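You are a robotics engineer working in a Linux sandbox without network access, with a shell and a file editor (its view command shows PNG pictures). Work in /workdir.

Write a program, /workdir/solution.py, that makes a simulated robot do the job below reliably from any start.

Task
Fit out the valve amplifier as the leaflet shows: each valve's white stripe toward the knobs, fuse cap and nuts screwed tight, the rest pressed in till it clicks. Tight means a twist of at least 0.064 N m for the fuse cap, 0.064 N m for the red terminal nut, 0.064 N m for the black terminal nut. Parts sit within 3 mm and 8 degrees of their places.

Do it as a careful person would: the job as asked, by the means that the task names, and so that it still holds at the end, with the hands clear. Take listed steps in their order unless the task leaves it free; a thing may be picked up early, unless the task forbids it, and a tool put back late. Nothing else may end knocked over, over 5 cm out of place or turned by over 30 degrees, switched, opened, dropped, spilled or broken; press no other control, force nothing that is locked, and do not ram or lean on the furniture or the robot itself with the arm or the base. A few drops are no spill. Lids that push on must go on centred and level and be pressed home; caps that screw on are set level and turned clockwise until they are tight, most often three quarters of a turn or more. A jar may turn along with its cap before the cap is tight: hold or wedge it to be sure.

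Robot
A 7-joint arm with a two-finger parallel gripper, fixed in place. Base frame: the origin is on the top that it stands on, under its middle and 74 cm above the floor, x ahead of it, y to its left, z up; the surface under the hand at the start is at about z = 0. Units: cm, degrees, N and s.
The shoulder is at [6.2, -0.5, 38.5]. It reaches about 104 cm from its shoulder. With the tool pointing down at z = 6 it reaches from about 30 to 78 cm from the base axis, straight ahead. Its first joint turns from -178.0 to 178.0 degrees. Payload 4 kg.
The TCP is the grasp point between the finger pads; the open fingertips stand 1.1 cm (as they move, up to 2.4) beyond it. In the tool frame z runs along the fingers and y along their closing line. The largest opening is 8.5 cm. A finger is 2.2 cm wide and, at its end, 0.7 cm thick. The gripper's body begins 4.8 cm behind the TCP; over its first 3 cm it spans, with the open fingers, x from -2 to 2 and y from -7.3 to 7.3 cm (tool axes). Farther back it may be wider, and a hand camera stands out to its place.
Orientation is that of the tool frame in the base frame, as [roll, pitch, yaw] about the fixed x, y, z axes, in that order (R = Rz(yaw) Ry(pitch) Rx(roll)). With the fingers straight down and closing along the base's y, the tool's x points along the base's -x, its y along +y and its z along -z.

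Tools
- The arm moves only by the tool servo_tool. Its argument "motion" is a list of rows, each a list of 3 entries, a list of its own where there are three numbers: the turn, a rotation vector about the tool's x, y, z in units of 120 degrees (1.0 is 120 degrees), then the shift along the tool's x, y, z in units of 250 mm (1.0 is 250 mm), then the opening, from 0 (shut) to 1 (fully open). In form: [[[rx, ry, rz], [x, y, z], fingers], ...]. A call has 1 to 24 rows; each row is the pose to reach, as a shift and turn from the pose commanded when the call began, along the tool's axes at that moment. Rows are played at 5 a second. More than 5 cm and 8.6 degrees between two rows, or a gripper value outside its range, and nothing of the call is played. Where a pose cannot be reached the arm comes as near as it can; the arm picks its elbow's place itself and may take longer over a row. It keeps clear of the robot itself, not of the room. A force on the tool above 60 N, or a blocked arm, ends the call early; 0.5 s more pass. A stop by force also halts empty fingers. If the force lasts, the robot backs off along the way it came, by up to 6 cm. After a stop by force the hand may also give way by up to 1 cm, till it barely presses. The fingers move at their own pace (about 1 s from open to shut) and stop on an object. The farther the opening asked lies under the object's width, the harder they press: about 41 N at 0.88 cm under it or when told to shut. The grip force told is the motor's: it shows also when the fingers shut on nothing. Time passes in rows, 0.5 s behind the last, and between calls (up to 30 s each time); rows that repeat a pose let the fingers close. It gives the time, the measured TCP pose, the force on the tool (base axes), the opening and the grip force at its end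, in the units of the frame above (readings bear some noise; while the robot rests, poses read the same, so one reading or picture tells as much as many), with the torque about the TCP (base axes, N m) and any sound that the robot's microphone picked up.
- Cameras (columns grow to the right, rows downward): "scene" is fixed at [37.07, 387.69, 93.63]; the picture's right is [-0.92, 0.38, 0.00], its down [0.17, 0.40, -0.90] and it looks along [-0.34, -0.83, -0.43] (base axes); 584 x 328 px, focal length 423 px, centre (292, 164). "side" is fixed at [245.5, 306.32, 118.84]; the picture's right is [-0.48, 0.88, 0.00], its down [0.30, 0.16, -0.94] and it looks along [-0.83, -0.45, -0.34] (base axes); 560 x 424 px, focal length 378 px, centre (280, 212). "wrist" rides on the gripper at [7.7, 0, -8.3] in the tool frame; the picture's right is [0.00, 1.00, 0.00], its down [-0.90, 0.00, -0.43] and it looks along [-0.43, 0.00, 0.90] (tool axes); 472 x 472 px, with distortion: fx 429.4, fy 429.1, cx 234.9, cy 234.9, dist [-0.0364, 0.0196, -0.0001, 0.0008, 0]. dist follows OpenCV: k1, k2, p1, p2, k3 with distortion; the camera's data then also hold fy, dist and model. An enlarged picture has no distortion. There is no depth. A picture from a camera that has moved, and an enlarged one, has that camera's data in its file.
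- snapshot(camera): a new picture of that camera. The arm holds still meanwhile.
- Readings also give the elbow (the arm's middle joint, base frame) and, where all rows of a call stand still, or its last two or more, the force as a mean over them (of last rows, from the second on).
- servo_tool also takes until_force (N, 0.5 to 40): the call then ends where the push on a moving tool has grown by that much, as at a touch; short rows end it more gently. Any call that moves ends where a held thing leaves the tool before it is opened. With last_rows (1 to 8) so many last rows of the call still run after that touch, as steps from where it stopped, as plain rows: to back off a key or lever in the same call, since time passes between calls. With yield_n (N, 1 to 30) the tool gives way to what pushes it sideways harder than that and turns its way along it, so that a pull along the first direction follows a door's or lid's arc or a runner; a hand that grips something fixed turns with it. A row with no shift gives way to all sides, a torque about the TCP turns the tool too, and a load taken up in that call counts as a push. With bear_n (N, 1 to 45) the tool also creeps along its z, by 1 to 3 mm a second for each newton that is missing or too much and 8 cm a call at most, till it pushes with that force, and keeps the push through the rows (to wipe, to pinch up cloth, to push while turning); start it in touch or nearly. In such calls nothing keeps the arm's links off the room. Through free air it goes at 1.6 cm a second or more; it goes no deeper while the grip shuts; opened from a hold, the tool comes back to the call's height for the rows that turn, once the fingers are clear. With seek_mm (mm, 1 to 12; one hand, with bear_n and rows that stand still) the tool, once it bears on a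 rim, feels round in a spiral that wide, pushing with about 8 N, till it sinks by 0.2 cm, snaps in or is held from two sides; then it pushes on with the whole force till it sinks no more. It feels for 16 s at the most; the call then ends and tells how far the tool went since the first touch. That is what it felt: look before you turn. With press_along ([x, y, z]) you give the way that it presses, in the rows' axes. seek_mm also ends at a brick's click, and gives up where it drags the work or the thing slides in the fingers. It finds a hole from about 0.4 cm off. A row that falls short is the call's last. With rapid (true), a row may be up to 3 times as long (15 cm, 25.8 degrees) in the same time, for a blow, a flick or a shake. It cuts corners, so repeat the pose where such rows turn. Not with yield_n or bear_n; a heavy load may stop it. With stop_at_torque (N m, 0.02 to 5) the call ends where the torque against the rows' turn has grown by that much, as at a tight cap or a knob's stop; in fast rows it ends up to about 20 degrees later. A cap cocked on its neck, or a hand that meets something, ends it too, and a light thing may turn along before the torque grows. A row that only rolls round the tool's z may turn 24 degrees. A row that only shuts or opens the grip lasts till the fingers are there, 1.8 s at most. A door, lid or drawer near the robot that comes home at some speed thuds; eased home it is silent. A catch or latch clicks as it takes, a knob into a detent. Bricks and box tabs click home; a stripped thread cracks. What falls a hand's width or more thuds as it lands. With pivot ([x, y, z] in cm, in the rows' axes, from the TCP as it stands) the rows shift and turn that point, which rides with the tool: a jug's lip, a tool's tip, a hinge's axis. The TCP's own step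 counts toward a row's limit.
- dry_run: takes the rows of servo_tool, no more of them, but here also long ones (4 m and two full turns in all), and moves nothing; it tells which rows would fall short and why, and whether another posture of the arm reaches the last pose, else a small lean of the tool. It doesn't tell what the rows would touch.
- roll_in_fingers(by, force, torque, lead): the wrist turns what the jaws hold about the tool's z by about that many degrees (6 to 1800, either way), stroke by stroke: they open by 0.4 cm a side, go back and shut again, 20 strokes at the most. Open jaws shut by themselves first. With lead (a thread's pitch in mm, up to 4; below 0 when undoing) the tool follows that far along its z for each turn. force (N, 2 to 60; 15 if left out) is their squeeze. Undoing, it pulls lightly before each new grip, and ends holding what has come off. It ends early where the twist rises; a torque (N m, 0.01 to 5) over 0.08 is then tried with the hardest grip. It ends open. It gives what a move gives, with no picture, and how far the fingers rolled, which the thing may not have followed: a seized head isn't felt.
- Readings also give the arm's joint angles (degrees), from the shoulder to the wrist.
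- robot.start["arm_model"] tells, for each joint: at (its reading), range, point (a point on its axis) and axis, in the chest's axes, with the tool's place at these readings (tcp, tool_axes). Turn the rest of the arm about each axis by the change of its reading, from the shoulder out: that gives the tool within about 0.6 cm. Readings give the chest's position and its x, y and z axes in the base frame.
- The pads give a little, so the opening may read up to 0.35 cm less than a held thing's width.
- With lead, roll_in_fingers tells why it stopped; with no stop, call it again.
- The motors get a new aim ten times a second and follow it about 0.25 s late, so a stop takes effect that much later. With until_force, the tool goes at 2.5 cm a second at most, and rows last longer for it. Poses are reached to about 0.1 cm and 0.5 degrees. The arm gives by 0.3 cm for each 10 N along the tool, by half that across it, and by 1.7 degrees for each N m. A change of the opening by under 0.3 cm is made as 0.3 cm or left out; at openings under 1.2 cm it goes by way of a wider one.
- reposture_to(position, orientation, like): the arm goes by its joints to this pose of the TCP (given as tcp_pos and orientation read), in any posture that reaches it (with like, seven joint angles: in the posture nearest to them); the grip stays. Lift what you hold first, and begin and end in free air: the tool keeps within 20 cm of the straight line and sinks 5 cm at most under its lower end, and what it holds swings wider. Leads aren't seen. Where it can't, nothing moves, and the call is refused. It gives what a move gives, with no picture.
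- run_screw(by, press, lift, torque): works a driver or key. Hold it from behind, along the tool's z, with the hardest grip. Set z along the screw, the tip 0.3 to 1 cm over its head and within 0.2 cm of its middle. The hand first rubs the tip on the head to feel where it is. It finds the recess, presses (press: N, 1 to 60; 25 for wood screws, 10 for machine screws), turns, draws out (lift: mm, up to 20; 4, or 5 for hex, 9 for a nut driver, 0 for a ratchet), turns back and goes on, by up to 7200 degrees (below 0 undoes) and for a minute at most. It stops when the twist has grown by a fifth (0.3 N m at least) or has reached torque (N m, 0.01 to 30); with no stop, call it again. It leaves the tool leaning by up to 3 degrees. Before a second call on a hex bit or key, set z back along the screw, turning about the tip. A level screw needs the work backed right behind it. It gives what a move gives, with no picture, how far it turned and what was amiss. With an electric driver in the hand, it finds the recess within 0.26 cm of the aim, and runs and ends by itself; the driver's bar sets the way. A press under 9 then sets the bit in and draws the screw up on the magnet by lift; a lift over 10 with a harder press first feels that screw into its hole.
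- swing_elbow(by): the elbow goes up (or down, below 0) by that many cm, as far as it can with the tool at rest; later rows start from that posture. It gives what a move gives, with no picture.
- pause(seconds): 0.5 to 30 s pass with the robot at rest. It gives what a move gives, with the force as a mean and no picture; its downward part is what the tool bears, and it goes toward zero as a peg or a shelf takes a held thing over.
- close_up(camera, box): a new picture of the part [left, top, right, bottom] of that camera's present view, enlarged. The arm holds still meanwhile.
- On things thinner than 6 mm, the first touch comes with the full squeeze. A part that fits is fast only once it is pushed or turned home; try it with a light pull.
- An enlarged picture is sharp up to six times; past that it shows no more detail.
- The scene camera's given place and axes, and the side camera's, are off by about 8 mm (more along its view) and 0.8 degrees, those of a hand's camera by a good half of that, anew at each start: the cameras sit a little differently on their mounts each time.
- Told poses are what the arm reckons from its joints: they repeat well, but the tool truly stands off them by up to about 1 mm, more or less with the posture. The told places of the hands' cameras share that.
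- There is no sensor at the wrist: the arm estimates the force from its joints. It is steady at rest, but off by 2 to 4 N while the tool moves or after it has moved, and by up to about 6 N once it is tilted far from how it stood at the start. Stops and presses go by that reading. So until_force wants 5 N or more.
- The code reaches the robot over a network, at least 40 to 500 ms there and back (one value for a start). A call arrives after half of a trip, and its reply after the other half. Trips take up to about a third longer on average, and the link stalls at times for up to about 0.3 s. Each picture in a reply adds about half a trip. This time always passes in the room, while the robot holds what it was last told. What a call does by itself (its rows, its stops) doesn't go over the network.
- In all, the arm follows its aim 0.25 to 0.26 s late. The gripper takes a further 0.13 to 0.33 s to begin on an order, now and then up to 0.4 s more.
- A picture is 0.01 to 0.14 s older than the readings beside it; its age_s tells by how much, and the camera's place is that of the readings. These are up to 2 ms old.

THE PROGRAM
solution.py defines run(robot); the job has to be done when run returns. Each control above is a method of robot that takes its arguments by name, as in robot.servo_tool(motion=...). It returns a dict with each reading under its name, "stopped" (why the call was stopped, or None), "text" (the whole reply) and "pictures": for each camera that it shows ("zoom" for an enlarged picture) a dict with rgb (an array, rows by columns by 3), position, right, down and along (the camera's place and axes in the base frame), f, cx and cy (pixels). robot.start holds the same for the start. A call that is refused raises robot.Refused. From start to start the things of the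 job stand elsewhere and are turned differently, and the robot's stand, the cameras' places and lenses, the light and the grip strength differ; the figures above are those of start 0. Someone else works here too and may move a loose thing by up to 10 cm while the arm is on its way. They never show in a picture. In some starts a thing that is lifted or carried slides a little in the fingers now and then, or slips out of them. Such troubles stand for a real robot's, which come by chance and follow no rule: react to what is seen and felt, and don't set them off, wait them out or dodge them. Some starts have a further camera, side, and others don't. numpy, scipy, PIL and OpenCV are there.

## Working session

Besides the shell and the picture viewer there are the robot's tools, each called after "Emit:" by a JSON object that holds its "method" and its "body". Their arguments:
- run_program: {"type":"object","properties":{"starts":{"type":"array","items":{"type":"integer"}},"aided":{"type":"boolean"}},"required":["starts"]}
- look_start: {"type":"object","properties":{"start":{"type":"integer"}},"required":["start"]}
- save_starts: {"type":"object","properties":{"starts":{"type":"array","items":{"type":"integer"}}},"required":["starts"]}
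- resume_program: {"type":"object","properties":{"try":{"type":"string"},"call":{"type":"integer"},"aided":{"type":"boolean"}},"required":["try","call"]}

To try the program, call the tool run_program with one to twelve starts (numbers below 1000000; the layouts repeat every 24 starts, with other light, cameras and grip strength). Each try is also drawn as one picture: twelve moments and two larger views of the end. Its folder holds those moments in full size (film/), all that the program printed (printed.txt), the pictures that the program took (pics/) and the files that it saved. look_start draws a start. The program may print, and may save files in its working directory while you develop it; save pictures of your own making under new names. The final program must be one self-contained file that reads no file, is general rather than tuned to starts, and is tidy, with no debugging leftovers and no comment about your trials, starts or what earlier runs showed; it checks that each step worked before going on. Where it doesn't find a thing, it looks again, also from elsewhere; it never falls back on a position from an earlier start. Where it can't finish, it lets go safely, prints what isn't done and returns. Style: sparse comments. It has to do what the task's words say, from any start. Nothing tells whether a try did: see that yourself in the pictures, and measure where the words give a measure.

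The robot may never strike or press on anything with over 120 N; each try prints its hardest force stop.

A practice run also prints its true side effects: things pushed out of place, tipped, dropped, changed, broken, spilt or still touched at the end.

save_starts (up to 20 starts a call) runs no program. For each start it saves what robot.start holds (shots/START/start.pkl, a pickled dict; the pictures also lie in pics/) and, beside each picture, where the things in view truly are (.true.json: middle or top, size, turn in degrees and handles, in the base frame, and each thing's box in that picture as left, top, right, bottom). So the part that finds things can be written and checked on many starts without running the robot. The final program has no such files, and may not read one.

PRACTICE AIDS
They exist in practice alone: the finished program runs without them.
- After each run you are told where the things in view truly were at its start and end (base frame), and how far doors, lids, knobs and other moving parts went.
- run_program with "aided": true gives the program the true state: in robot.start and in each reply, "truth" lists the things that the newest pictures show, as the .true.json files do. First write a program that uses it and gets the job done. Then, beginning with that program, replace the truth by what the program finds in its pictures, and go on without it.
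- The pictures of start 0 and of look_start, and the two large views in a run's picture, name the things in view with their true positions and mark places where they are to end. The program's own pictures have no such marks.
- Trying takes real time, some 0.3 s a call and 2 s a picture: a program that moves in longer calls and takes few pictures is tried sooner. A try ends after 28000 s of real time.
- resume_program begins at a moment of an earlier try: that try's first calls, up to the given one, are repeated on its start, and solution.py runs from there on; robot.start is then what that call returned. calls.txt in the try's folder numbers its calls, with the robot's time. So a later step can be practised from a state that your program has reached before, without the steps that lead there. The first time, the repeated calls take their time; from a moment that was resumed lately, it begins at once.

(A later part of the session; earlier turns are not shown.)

View /workdir/pics/t.png

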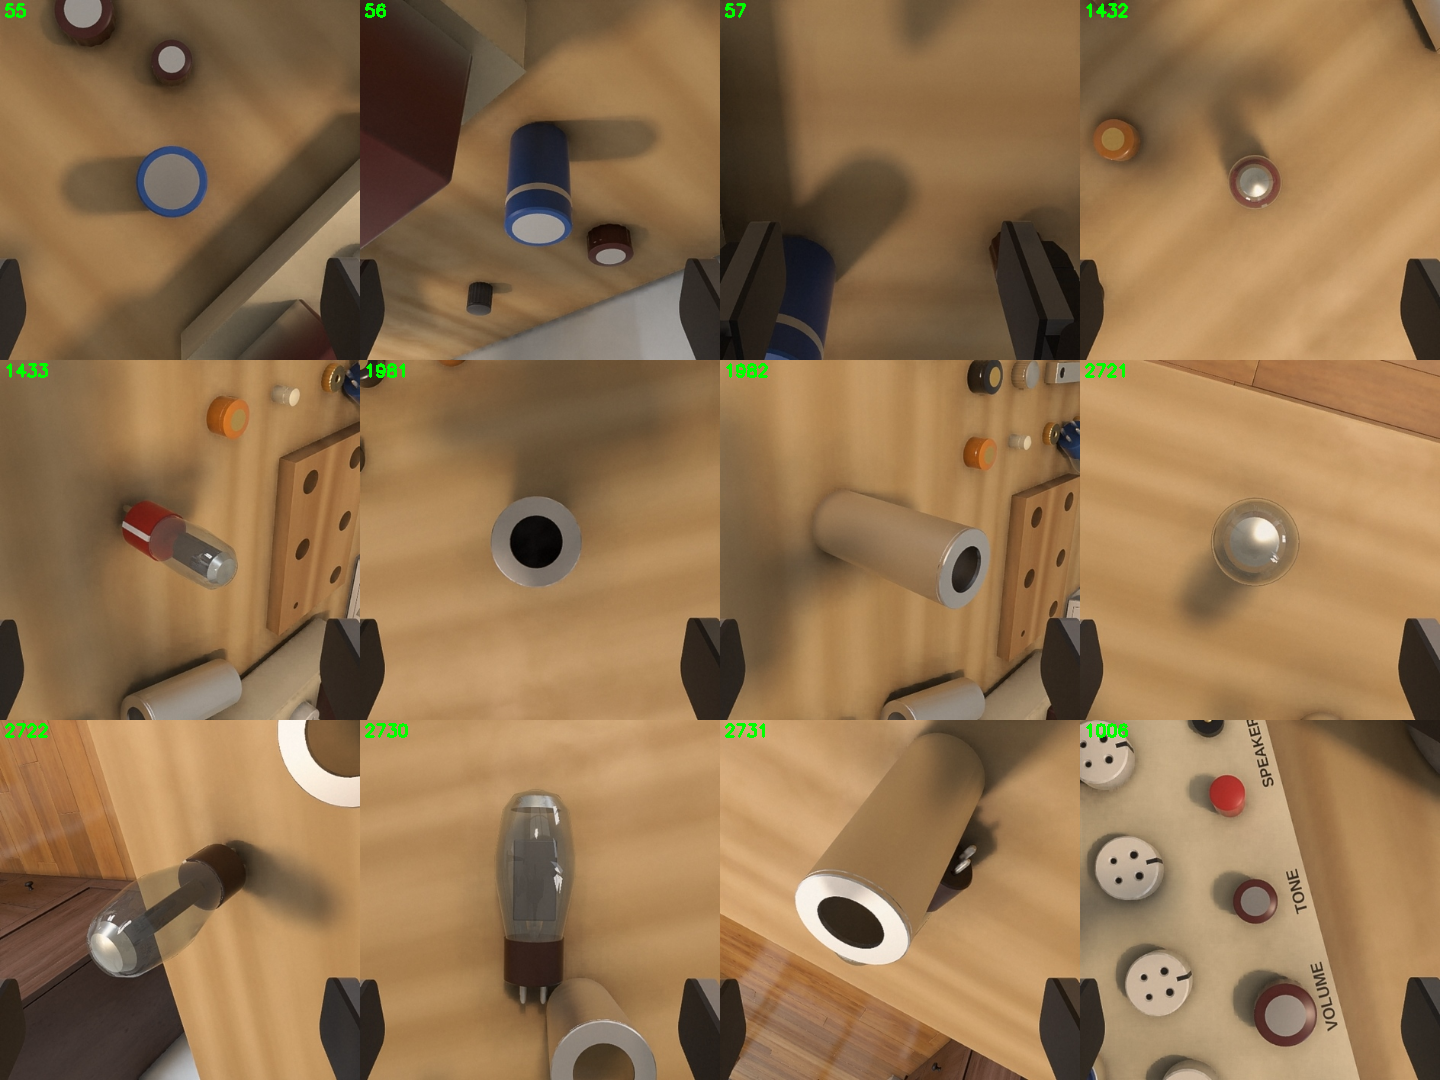

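```bash
cd /workdir; ls; wc -l src/*.py dev/*.py; cat dev/build.sh
```

```text
dev
pics
runs
shots
solution.py
src
start0
    19 src/00_head.py
   222 src/10_geom.py
    70 src/20_model.py
   107 src/22_kinds.py
   168 src/30_view.py
   223 src/40_arm.py
   178 src/50_world.py
   159 src/60_find.py
   147 src/62_look.py
   134 src/65_plan.py
   150 src/70_handle.py
    91 src/80_job.py
    21 dev/base0.py
    22 dev/collect.py
    56 dev/dbg.py
    50 dev/ex.py
    53 dev/kin0.py
    53 dev/meas.py
     9 dev/mont.py
    41 dev/off.py
    30 dev/ortho.py
    92 dev/survey0.py
    22 dev/tdet.py
    26 dev/tplan.py
     7 dev/wmap.py
  2150 total
#!/bin/bash
# usage: dev/build.sh [extra files]
cd /workdir; cat src/*.py "$@" > /tmp/all.py
python3 - "$@" <<'P'
import glob,sys
parts=[open(f).read().strip('\n') for f in sorted(glob.glob('/workdir/src/*.py'))+sys.argv[1:]]
open('/workdir/solution.py','w').write('\n\n\n'.join(parts)+'\n')
P
python3 -m py_compile solution.py; rm -rf __pycache__
```

```bash
cd /workdir; cat src/00_head.py src/10_geom.py src/20_model.py src/22_kinds.py
```

```text
"""Fits out the valve amplifier. Lengths are in cm, angles in degrees, poses are 4x4 matrices."""
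from collections import namedtuple
from contextlib import suppress
from functools import cache, cached_property
from itertools import product

import cv2
import numpy as np
from scipy.ndimage import distance_transform_edt, map_coordinates
from scipy.optimize import least_squares
from scipy.spatial.transform import Rotation

EX, EY, EZ = np.eye(3)


class Trouble(Exception):
    """A step went wrong; the caller looks again and retries."""


# ---------------------------------------------------------------- geometry

def norm(v):
    return np.linalg.norm(v, axis=-1)


def unit(v):
    return v / np.maximum(norm(v), 1e-9)[..., None]


def wrap(a):
    return (a + 180) % 360 - 180


def heading(v):
    return np.degrees(np.arctan2(v[..., 1], v[..., 0]))


def angle(a, b):
    return np.degrees(np.arccos(np.clip((unit(a) * unit(b)).sum(-1), -1, 1)))


def rot(axis, deg):
    x, y, z = axis
    K = np.array([[0, -z, y], [z, 0, -x], [-y, x, 0]])
    t = np.radians(np.asarray(deg, float))[..., None, None]
    return np.eye(3) + np.sin(t) * K + (1 - np.cos(t)) * (K @ K)


def frame(p=(0, 0, 0), R=np.eye(3)):
    p = np.asarray(p, float)
    T = np.zeros(np.broadcast_shapes(p.shape[:-1], R.shape[:-2]) + (4, 4))
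    T[..., :3, :3], T[..., :3, 3], T[..., 3, 3] = R, p, 1
    return T


def turn(axis, deg):
    return frame(R=rot(axis, deg))


def twist(x):
    return frame(x[:3], Rotation.from_rotvec(x[3:6], degrees=True).as_matrix())


def rotvec(R):
    return Rotation.from_matrix(R).as_rotvec(degrees=True)


inv = np.linalg.inv


def apply(T, P):
    P = np.asarray(P, float)
    if P.ndim == 1:
        return T[..., :3, :3] @ P + T[..., :3, 3]
    return P @ np.swapaxes(T[..., :3, :3], -1, -2) + T[..., None, :3, 3]


def spaced(a, b, step):
    return np.linspace(a, b, int(np.ceil(np.linalg.norm(np.subtract(b, a)) / step)) + 1)


def lattice(xs, ys, z=0.):
    return np.stack(np.broadcast_arrays(*np.meshgrid(xs, ys), z), -1).astype(float)


def circle(r, z, n):
    t = np.arange(n) * 2 * np.pi / n
    return np.stack([r * np.cos(t), r * np.sin(t), np.full(n, float(z))], 1)


class Round:
    """A solid of revolution, as (z, r) from the bottom up; rims are the circles that show as edges."""

    def __init__(self, profile, colour=None, rims=None, at=(0, 0), sides=True):
        self.z, self.r = np.array(profile, float).T
        self.colour, self.at, self.sides = colour, np.array([*at, 0.]), sides
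        self.rims = [profile[0], profile[-1]] if rims is None else rims
        self.centre = self.at + EZ * (self.z[0] + self.z[-1]) / 2
        self.extent = np.array([self.r.max(), self.r.max(), (self.z[-1] - self.z[0]) / 2])

    def distance(self, P):
        z = P[..., 2]
        a = np.hypot(P[..., 0] - self.at[0], P[..., 1] - self.at[1]) - np.interp(z, self.z, self.r)
        b = np.maximum(self.z[0] - z, z - self.z[-1])
        return np.minimum(np.maximum(a, b), 0) + np.hypot(np.maximum(a, 0), np.maximum(b, 0))

    def skin(self, step):
        """Surface points with their normals and areas."""
        line = np.array([(self.z[0], 0), *zip(self.z, self.r), (self.z[-1], 0)])
        P, N, A = [], [], []
        for a, b in zip(line, line[1:]):
            cuts = spaced(a, b, step)
            dz, dr = unit(b - a)
            for z, r in (cuts[1:] + cuts[:-1]) / 2:
                n = max(3, int(2 * np.pi * r / step))
                P.append(circle(r, z, n))
                N.append(circle(dz, -dr, n))
                A.append(np.full(n, 2 * np.pi * r / n * norm(b - a) / (len(cuts) - 1)))
        return np.vstack(P) + self.at, np.vstack(N), np.hstack(A)

    def hull(self, step):
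        z = np.union1d(spaced(self.z[0], self.z[-1], step), [self.z[self.r.argmax()]])
        return np.vstack([circle(r, h, max(6, int(2 * np.pi * r / step) // 4 * 4 + 4))
                          for h, r in zip(z, np.interp(z, self.z, self.r))]) + self.at

    def edges(self, eye, step):
        """Points and tangents of the rims and of the outline seen from eye."""
        P, D = [np.zeros((0, 3))], [np.zeros((0, 3))]
        for z, r in self.rims:
            ring = circle(r, z, max(8, int(2 * np.pi * r / step)))
            P.append(ring)
            D.append(unit(np.cross(EZ, ring)))
        eye = eye - self.at
        for k in range(len(self.z) - 1 if self.sides else 0):
            dz, dr = self.z[k + 1] - self.z[k], self.r[k + 1] - self.r[k]
            c = (self.r[k] + dr / dz * (eye[2] - self.z[k])) / max(norm(eye[:2]), 1e-6)
            if abs(c) < 1 and dz > step:
                for side in (-1, 1):
                    out = rot(EZ, heading(eye) + side * np.degrees(np.arccos(c)))[:, 0]
                    cuts = spaced(out * self.r[k] + EZ * self.z[k], out * self.r[k + 1] + EZ * self.z[k + 1], step)
                    P.append((cuts[1:] + cuts[:-1]) / 2)
                    D.append(unit(np.diff(cuts, axis=0)))
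        return np.vstack(P) + self.at, np.vstack(D)


class Block:
    """A box between two corners, in the frame T; its edges are rounded by bevel."""

    def __init__(self, low, high, colour=None, T=np.eye(4), bevel=0.):
        self.half = np.abs(np.subtract(high, low)) / 2
        self.T = T @ frame(np.add(low, high) / 2)
        self.colour, self.bevel = colour, bevel
        self.centre, self.extent = self.T[:3, 3], np.abs(self.T[:3, :3]) @ self.half

    def distance(self, P):
        d = np.abs((P - self.centre) @ self.T[:3, :3]) - self.half + self.bevel
        return np.minimum(d.max(-1), 0) + norm(np.maximum(d, 0)) - self.bevel

    def _grid(self, axes):
        return np.stack(np.meshgrid(*axes, indexing="ij"), -1).reshape(-1, 3)

    def skin(self, step):
        cuts = [spaced(-h, h, step) for h in self.half]
        P, N, A = [], [], []
        for k in range(3):
            for side in (-1, 1):
                face = self._grid([[side * self.half[k]] if j == k else (c[1:] + c[:-1]) / 2
                                   for j, c in enumerate(cuts)])
                P.append(face)
                N.append(np.tile(side * self.T[:3, k], (len(face), 1)))
                A.append(np.full(len(face), 4 * self.half.prod() / self.half[k] / len(face)))
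        return apply(self.T, np.vstack(P)), np.vstack(N), np.hstack(A)

    def hull(self, step):
        P = self._grid([spaced(-h, h, step) for h in self.half])
        return apply(self.T, P[(np.abs(P) > self.half - 1e-6).any(1)])

    def hit(self, eye, rays):
        """How many times each ray's length it is from eye to the box."""
        eye, rays = apply(inv(self.T), eye), rays @ self.T[:3, :3] + 1e-9
        a, b = (-self.half - eye) / rays, (self.half - eye) / rays
        near, far = np.minimum(a, b).max(-1), np.maximum(a, b).min(-1)
        return np.where((near < far) & (near > 0), near, np.inf)

    def edges(self, eye, step):
        eye = apply(inv(self.T), eye)
        core = self.half - self.bevel
        P, D = [], []
        for k, along in enumerate(np.eye(3)):
            for corner in self._grid([[0] if j == k else [-1, 1] for j in range(3)]):
                facing = ((eye - corner * self.half) * corner > 0).sum()
                out = unit(np.cross(along, eye - corner * core)) if facing == 1 else unit(corner)
                cuts = spaced(-core[k], core[k], step)
                mid = (cuts[1:] + cuts[:-1])[:, None] / 2
                P.append(corner * core + out * np.sign(out @ corner) * self.bevel + mid * along)
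                D.append(np.tile(self.T[:3, k], (len(mid), 1)))
        return apply(self.T, np.vstack(P)), np.vstack(D)


def within(P, centre, extent):
    """The indices of the points that are inside a box."""
    k = np.nonzero(np.abs(P[:, 2] - centre[2]) < extent[2])[0]
    for j in (0, 1):
        k = k[np.abs(P[k, j] - centre[j]) < extent[j]]
    return k


class Body:
    """Solids that move as one."""

    def __init__(self, solids, pose=np.eye(4)):
        self.solids, self.pose = solids, pose
        corners = np.array([s.centre + side * s.extent for s in solids for side in (-1, 1)] or [EZ])
        self.centre, self.extent = (corners.max(0) + corners.min(0)) / 2, np.ptp(corners, axis=0) / 2

    def distance(self, P, reach=3.):
        """How far the points are from the body; anything beyond reach reads as reach."""
        flat = P.reshape(-1, 3)
        d = np.full(len(flat), reach, float)
        close = within(flat, apply(self.pose, self.centre), np.abs(self.pose[:3, :3]) @ self.extent + reach)
        if len(close):
            L = apply(inv(self.pose), flat[close])
            for s in self.solids:
                near = within(L, s.centre, s.extent + reach)
                if len(near):
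                    d[close[near]] = np.minimum(d[close[near]], s.distance(L[near]))
        return d.reshape(P.shape[:-1])


def hidden(P, eye, bodies):
    """Which of the points are out of sight from eye."""
    way = np.r_[np.arange(.15, 2, .15), np.arange(2, norm(eye - P).max(), .5)]
    rays = P[:, None] + np.minimum(way, norm(eye - P)[:, None] - 2)[..., None] * unit(eye - P)[:, None]
    lost = np.zeros(len(P), bool)
    for body in bodies:
        if not lost.all():
            opaque = Body([s for s in body.solids if s.colour != "glass"], body.pose)
            lost[~lost] = opaque.distance(rays[~lost], .1).min(1) < -.035
    return lost


# ---------------------------------------------------------------- the hand, the amplifier and its parts

OPEN = 8.5


def tip(opening):
    """How far the fingertips stand beyond the TCP."""
    return np.sqrt(5.71 ** 2 - (opening / 2 - .49) ** 2) - 3.25


def bar(a, b, half, wide):
    """A link of a finger between two points (y, z)."""
    along = np.subtract(b, a)
    return Block((-wide, -.6 * half, -half), (wide, norm(along) + .6 * half, half), T=frame((0, *a), rot(EX, heading(along))))


@cache
def finger_solids(opening):
    """The two pads, then the links behind them."""
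    y, z = opening / 2, tip(opening)
    crank = (3.06, -8.4) + 3.21 * rot(EZ, 30 - np.degrees(np.arcsin((y - .49) / 5.71)))[:2, 0]
    links = [((y + .85, z - 2.4), (y + 2.55, z - 5.1), .55, 1.35), ((y + 2.55, z - 5.1), crank, .55, 1.35),
             (crank, (3.06, -8.4), .65, 1.35), ((y + .75, z - 4.45), (1.32, -7.8), .55, 1.95)]
    return [Block((-1.1, side * y, z), (1.1, side * (y + .78), z - 3.75)) for side in (-1, 1)] + [
        bar(np.multiply(a, (side, 1)), np.multiply(b, (side, 1)), *size) for a, b, *size in links for side in (-1, 1)]


WRIST = [Block((-2, -3.8, -10.5), (2, 3.8, -6)), Round([(-28, 4), (-10, 4), (-7.8, 3.6)]),
         Block((-5.6, -2, -12.5), (-3, 2, -8.5)), Block((3.5, -1.3, -12), (9.7, 1.3, -7.8)),
         Block((3, -4.6, -16.5), (7.7, 4.6, -13.5))]


@cache
def hand_balls(opening):
    """Points on the hand, and the room that each of them needs."""
    fingers = finger_solids(opening)
    shells = [(s.hull(.6), .1) for s in fingers[:2]] + [(s.hull(1.2), .2) for s in fingers[2:]]
    shells += [(s.hull(2), .5) for s in WRIST]
    P = np.vstack([p for p, _ in shells])
    outside = Body(fingers + WRIST).distance(P) > -.1
    return P[outside], np.hstack([np.full(len(p), r) for p, r in shells])[outside]


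STAND = Body([Block((-9, -13, 7), (12, 22, 10)), Round([(0, 10.3), (7, 10.3)]), Round([(10, 5), (44, 5.5)], at=(6, 0)),
              Round([(10, 4.5), (12, 4.5), (12.1, 3), (110, 3)], at=(-6, 17.5))])

# The amplifier's frame has x to the right and y toward the back; the knobs are at -y.
DECK, FRONT = 5.6, -6.8
SOCKETS = [(6.6 * k, -.4) for k in range(-2, 3)]
RINGS, CORES = [(-4, 6.2), (4, 6.2)], [(-12.5, 6.2), (12.5, 6.2)]
HOLES = np.array([(x + side * dx, y + dy, 7) for x, y in SOCKETS for side in (-1, 1)
                  for dx, dy in ((.557, .586), (.595, -.572))])


def post(x, *steps):
    return [Round([(DECK, r), (z, r)], at=(x, FRONT), rims=[(z, r)]) for z, r in steps]


CHASSIS = [Block((-17, -10, 0), (17, 10, DECK), bevel=.1),
           *[Block((x - 2.45, y - 2.65, 5), (x + 2.45, y + 2.65, 10.6), bevel=.15) for x, y in CORES],
           *[Round([(DECK, 1.75), (7, 1.75)], at=at) for at in SOCKETS],
           *[Round([(DECK, 2.15), (6.9, 2.15)], at=at, rims=[(DECK, 2.15), (6.9, 2.15), (6.9, 1.8)]) for at in RINGS],
           *post(-14, (7.1, .85), (7.8, .6)), *post(-9.2, (5.9, .9), (6.7, .5)),
           *post(-3.3, (6.95, .3)), *post(3, (6.95, .3)),
           *post(9, (6.1, .875), (7.2, .275)), *post(13.8, (6.1, .875), (7.2, .275))]
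*PITS, FUSE_PIT = np.array([(x, y, 0) for x in (-6.8, 0, 6.8) for y in (3.6, -3.6)])
HOLDER = [Block((-9.3, -6.1, 0), (9.3, 6.1, 1.6)),
          *[Round([(1, 1.03), (1.6, 1.03)], at=at[:2], rims=[(1.6, 1.03)], sides=False) for at in PITS]]
SLOPE = frame((0, -9.65, .2), rot(EX, 54))
LEAFLET = [Block((-21, 0, -.2), (21, 32.5, 0), T=SLOPE), Block((-21, 0, -14), (21, 32.5, -.2), T=SLOPE)]
# Brightness, red over green and green over blue, as logarithms beside the bench's wood: means and spreads.
SHADES = {"red": [(-.7, .76, -.22), (.35, .17, .08)], "blue": [(-.35, -.56, -.79), (.35, .13, .13)],
          "green": [(0, -.88, .24), (.35, .2, .15)], "brown": [(-.65, .14, -.26), (.25, .09, .055)],
          "grey": [(-.35, -.2, -.34), (.12, .045, .05)], "black": [(-.78, -.18, -.3), (.17, .05, .06)],
          "silver": [(.3, -.19, -.31), (.33, .045, .055)], "glass": [(-.12, -.17, -.27), (.25, .045, .06)],
          "wood": [(-.1, .01, .01), (.4, .04, .045)]}
COLOURS = list(SHADES)


class Skin:
    """The painted outside of some solids, as points. Shiny sides mirror the bench."""

    def __init__(self, solids, step, shiny=False):
        patches = [(*s.skin(step), s.colour) for s in solids if s.colour]
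        P, N, A = (np.concatenate([patch[k] for patch in patches]) for k in range(3))
        paint = np.hstack([[COLOURS.index(patch[3])] * len(patch[0]) for patch in patches])
        bare = Body(solids).distance(P + .005 * N) > 0
        self.points, self.normals, self.paint, self.shiny = P[bare], N[bare], paint[bare], shiny
        self.area, self.middle = A[bare].sum(), P.mean(0)
        self.weights = A[bare] * np.where(self.paint == COLOURS.index("glass"), .4, 1)


class Kind:
    """A sort of part. Its frame has z up its axis from the bottom; a valve's stripe is at -y.

    holds are the heights on the axis to grip it at, the best first; home is the height of its bottom when it is
    fitted, and entry the height at which it can first touch its seat. Lying down, its top is raised by lean.
    """

    def __init__(self, name, solids, holds, home, entry, thread=False, keyed=False, shiny=False, lean=0):
        self.name, self.solids, self.holds, self.home, self.entry = name, solids, holds, home, entry
        self.thread, self.keyed, self.lean, self.round = thread, keyed, lean, isinstance(solids[0], Round)
        self.hull = np.vstack([s.hull(.8) for s in solids])
        self.height, self.radius = self.hull[:, 2].max(), norm(self.hull[:, :2]).max()
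        self.colours = sorted({s.colour for s in solids} - {None})
        self.skin = Skin(solids, np.clip(self.radius / 2.5, .2, .9), shiny)
        self.spins = np.arange(0, 360, 18 if keyed else 15 if self.round else 180)

    def rest(self, tilt):
        """Its pose on a level top: upright (0), lying with its top toward x (90) or upside down (180)."""
        T = turn(EY, tilt - self.lean * (tilt == 90)) @ frame(-self.solids[0].centre)
        return frame(-EZ * apply(T, self.hull)[:, 2].min()) @ T

    def width(self, height, spin):
        if self.round:
            return 2 * max(np.interp(height, s.z, s.r, 0, 0) for s in self.solids)
        return 2 * self.solids[0].half[0 if spin else 1]


def valve(name, colour, base, lean, glass):
    solids = [Round([(1.2, base), (3.6, base)], colour), Round(glass, "glass", rims=[]),
              Round([(0, .95), (1.2, .95)], rims=[], sides=False)]
    return Kind(name, solids, [(glass[1][0] + glass[2][0]) / 2, 2.4], 5.95, 7, keyed=True, lean=lean)


def knob(name, r, disc, top):
    return Kind(name, [Round([(0, r), (top - .13, r)], "brown"), Round([(1.6, disc), (top, disc)], "silver", [(top, disc)])],
                [1], 5.9, 6.95)


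def domed(name, colour, r, rim, top, home, entry, thread=True):
    solids = [Round([(0, r), (rim, r), (top, .4 * r)], colour, [(0, r), (rim, r)])]
    return Kind(name, solids, [rim * .6], home, entry, thread)


COVER = Kind("transformer cover", [Block((-2.8, -3, 0), (2.8, 3, 5.8), "brown", bevel=.2)], [3.8, 4.6], DECK, 10.6,
             shiny=True)
CAPACITOR = Kind("capacitor", [Round([(0, 1.75), (6.2, 1.75)], "blue"), Round([(4.7, 1.76), (5.1, 1.76)], "silver"),
                               Round([(6.1, 1.55), (6.21, 1.55)], "silver", rims=[])], [4, 3, 5], DECK, 6.9)
FUSE = Kind("fuse", [Round([(0, .3), (3.2, .3)], "silver")], [2.75, 1.6], 5.8, 7.8)
CAP = domed("fuse cap", "grey", 1.1, 2.165, 2.3, 7.15, 7.8)
RED = domed("red terminal nut", "red", .945, 1.55, 1.7, 6.1, 7.2)
BLACK = domed("black terminal nut", "black", .945, 1.55, 1.7, 6.1, 7.2)
LENS = domed("lamp lens", "green", .9, 1.07, 1.5, 6.05, 6.7, False)
VOLUME, TONE = knob("large knob", 1.69, 1.106, 1.83), knob("small knob", 1.19, .786, 1.79)
SMALL = valve("small valve", "red", 1.45, -1, [(3.6, 1.35), (5.4, 1.42), (6.2, 1.42), (7.7, 1.2), (8.3, .6), (8.4, .2)])
MEDIUM = valve("medium valve", "blue", 1.55, 2, [(3.6, 1.45), (5.9, 1.87), (7, 1.87), (9.1, 1.57), (9.8, .9), (10, .3)])
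LARGE = valve("large valve", "brown", 1.65, 4.5,
              [(3.6, 1.55), (6.9, 2.22), (8.2, 2.22), (10.7, 1.85), (11.5, 1.05), (11.7, .3)])
SHIELD = Kind("valve shield", [Round([(0, 2.05), (9.8, 2.05)], "silver")], [7.2, 5, 8.5, 2.6], DECK, 14.4, shiny=True)
SHIELD_HOLE = [Round([(9.7, 1.2), (9.8, 1.2)], rims=[(9.8, 1.2)], sides=False)]
PITCH = .15
LOOKALIKES = {CAP: BLACK, BLACK: CAP, VOLUME: TONE, TONE: VOLUME}

# The leaflet's order.
STEPS = [(COVER, CORES[0]), (COVER, CORES[1]), (CAPACITOR, RINGS[0]), (CAPACITOR, RINGS[1]),
         (FUSE, (-14, FRONT)), (CAP, (-14, FRONT)), (RED, (9, FRONT)), (BLACK, (13.8, FRONT)),
         (LENS, (-9.2, FRONT)), (VOLUME, (-3.3, FRONT)), (TONE, (3, FRONT)),
         (SMALL, SOCKETS[0]), (SMALL, SOCKETS[4]), (SHIELD, SOCKETS[0]), (SHIELD, SOCKETS[4]),
         (MEDIUM, SOCKETS[2]), (LARGE, SOCKETS[1]), (LARGE, SOCKETS[3])]
KINDS = list(dict.fromkeys(kind for kind, _ in STEPS))


class Part(Body):
    """A part where it was last seen. keyed tells that a valve's turn about its axis is known."""

    def __init__(self, kind, pose, score=0.):
        super().__init__(kind.solids, pose)
        self.kind, self.score, self.seat, self.grasp, self.keyed, self.checked = kind, score, None, None, False, False

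    @property
    def middle(self):
        return apply(self.pose, EZ * self.kind.height / 2)

    @property
    def tilt(self):
        return angle(self.pose[:3, 2], EZ)
```

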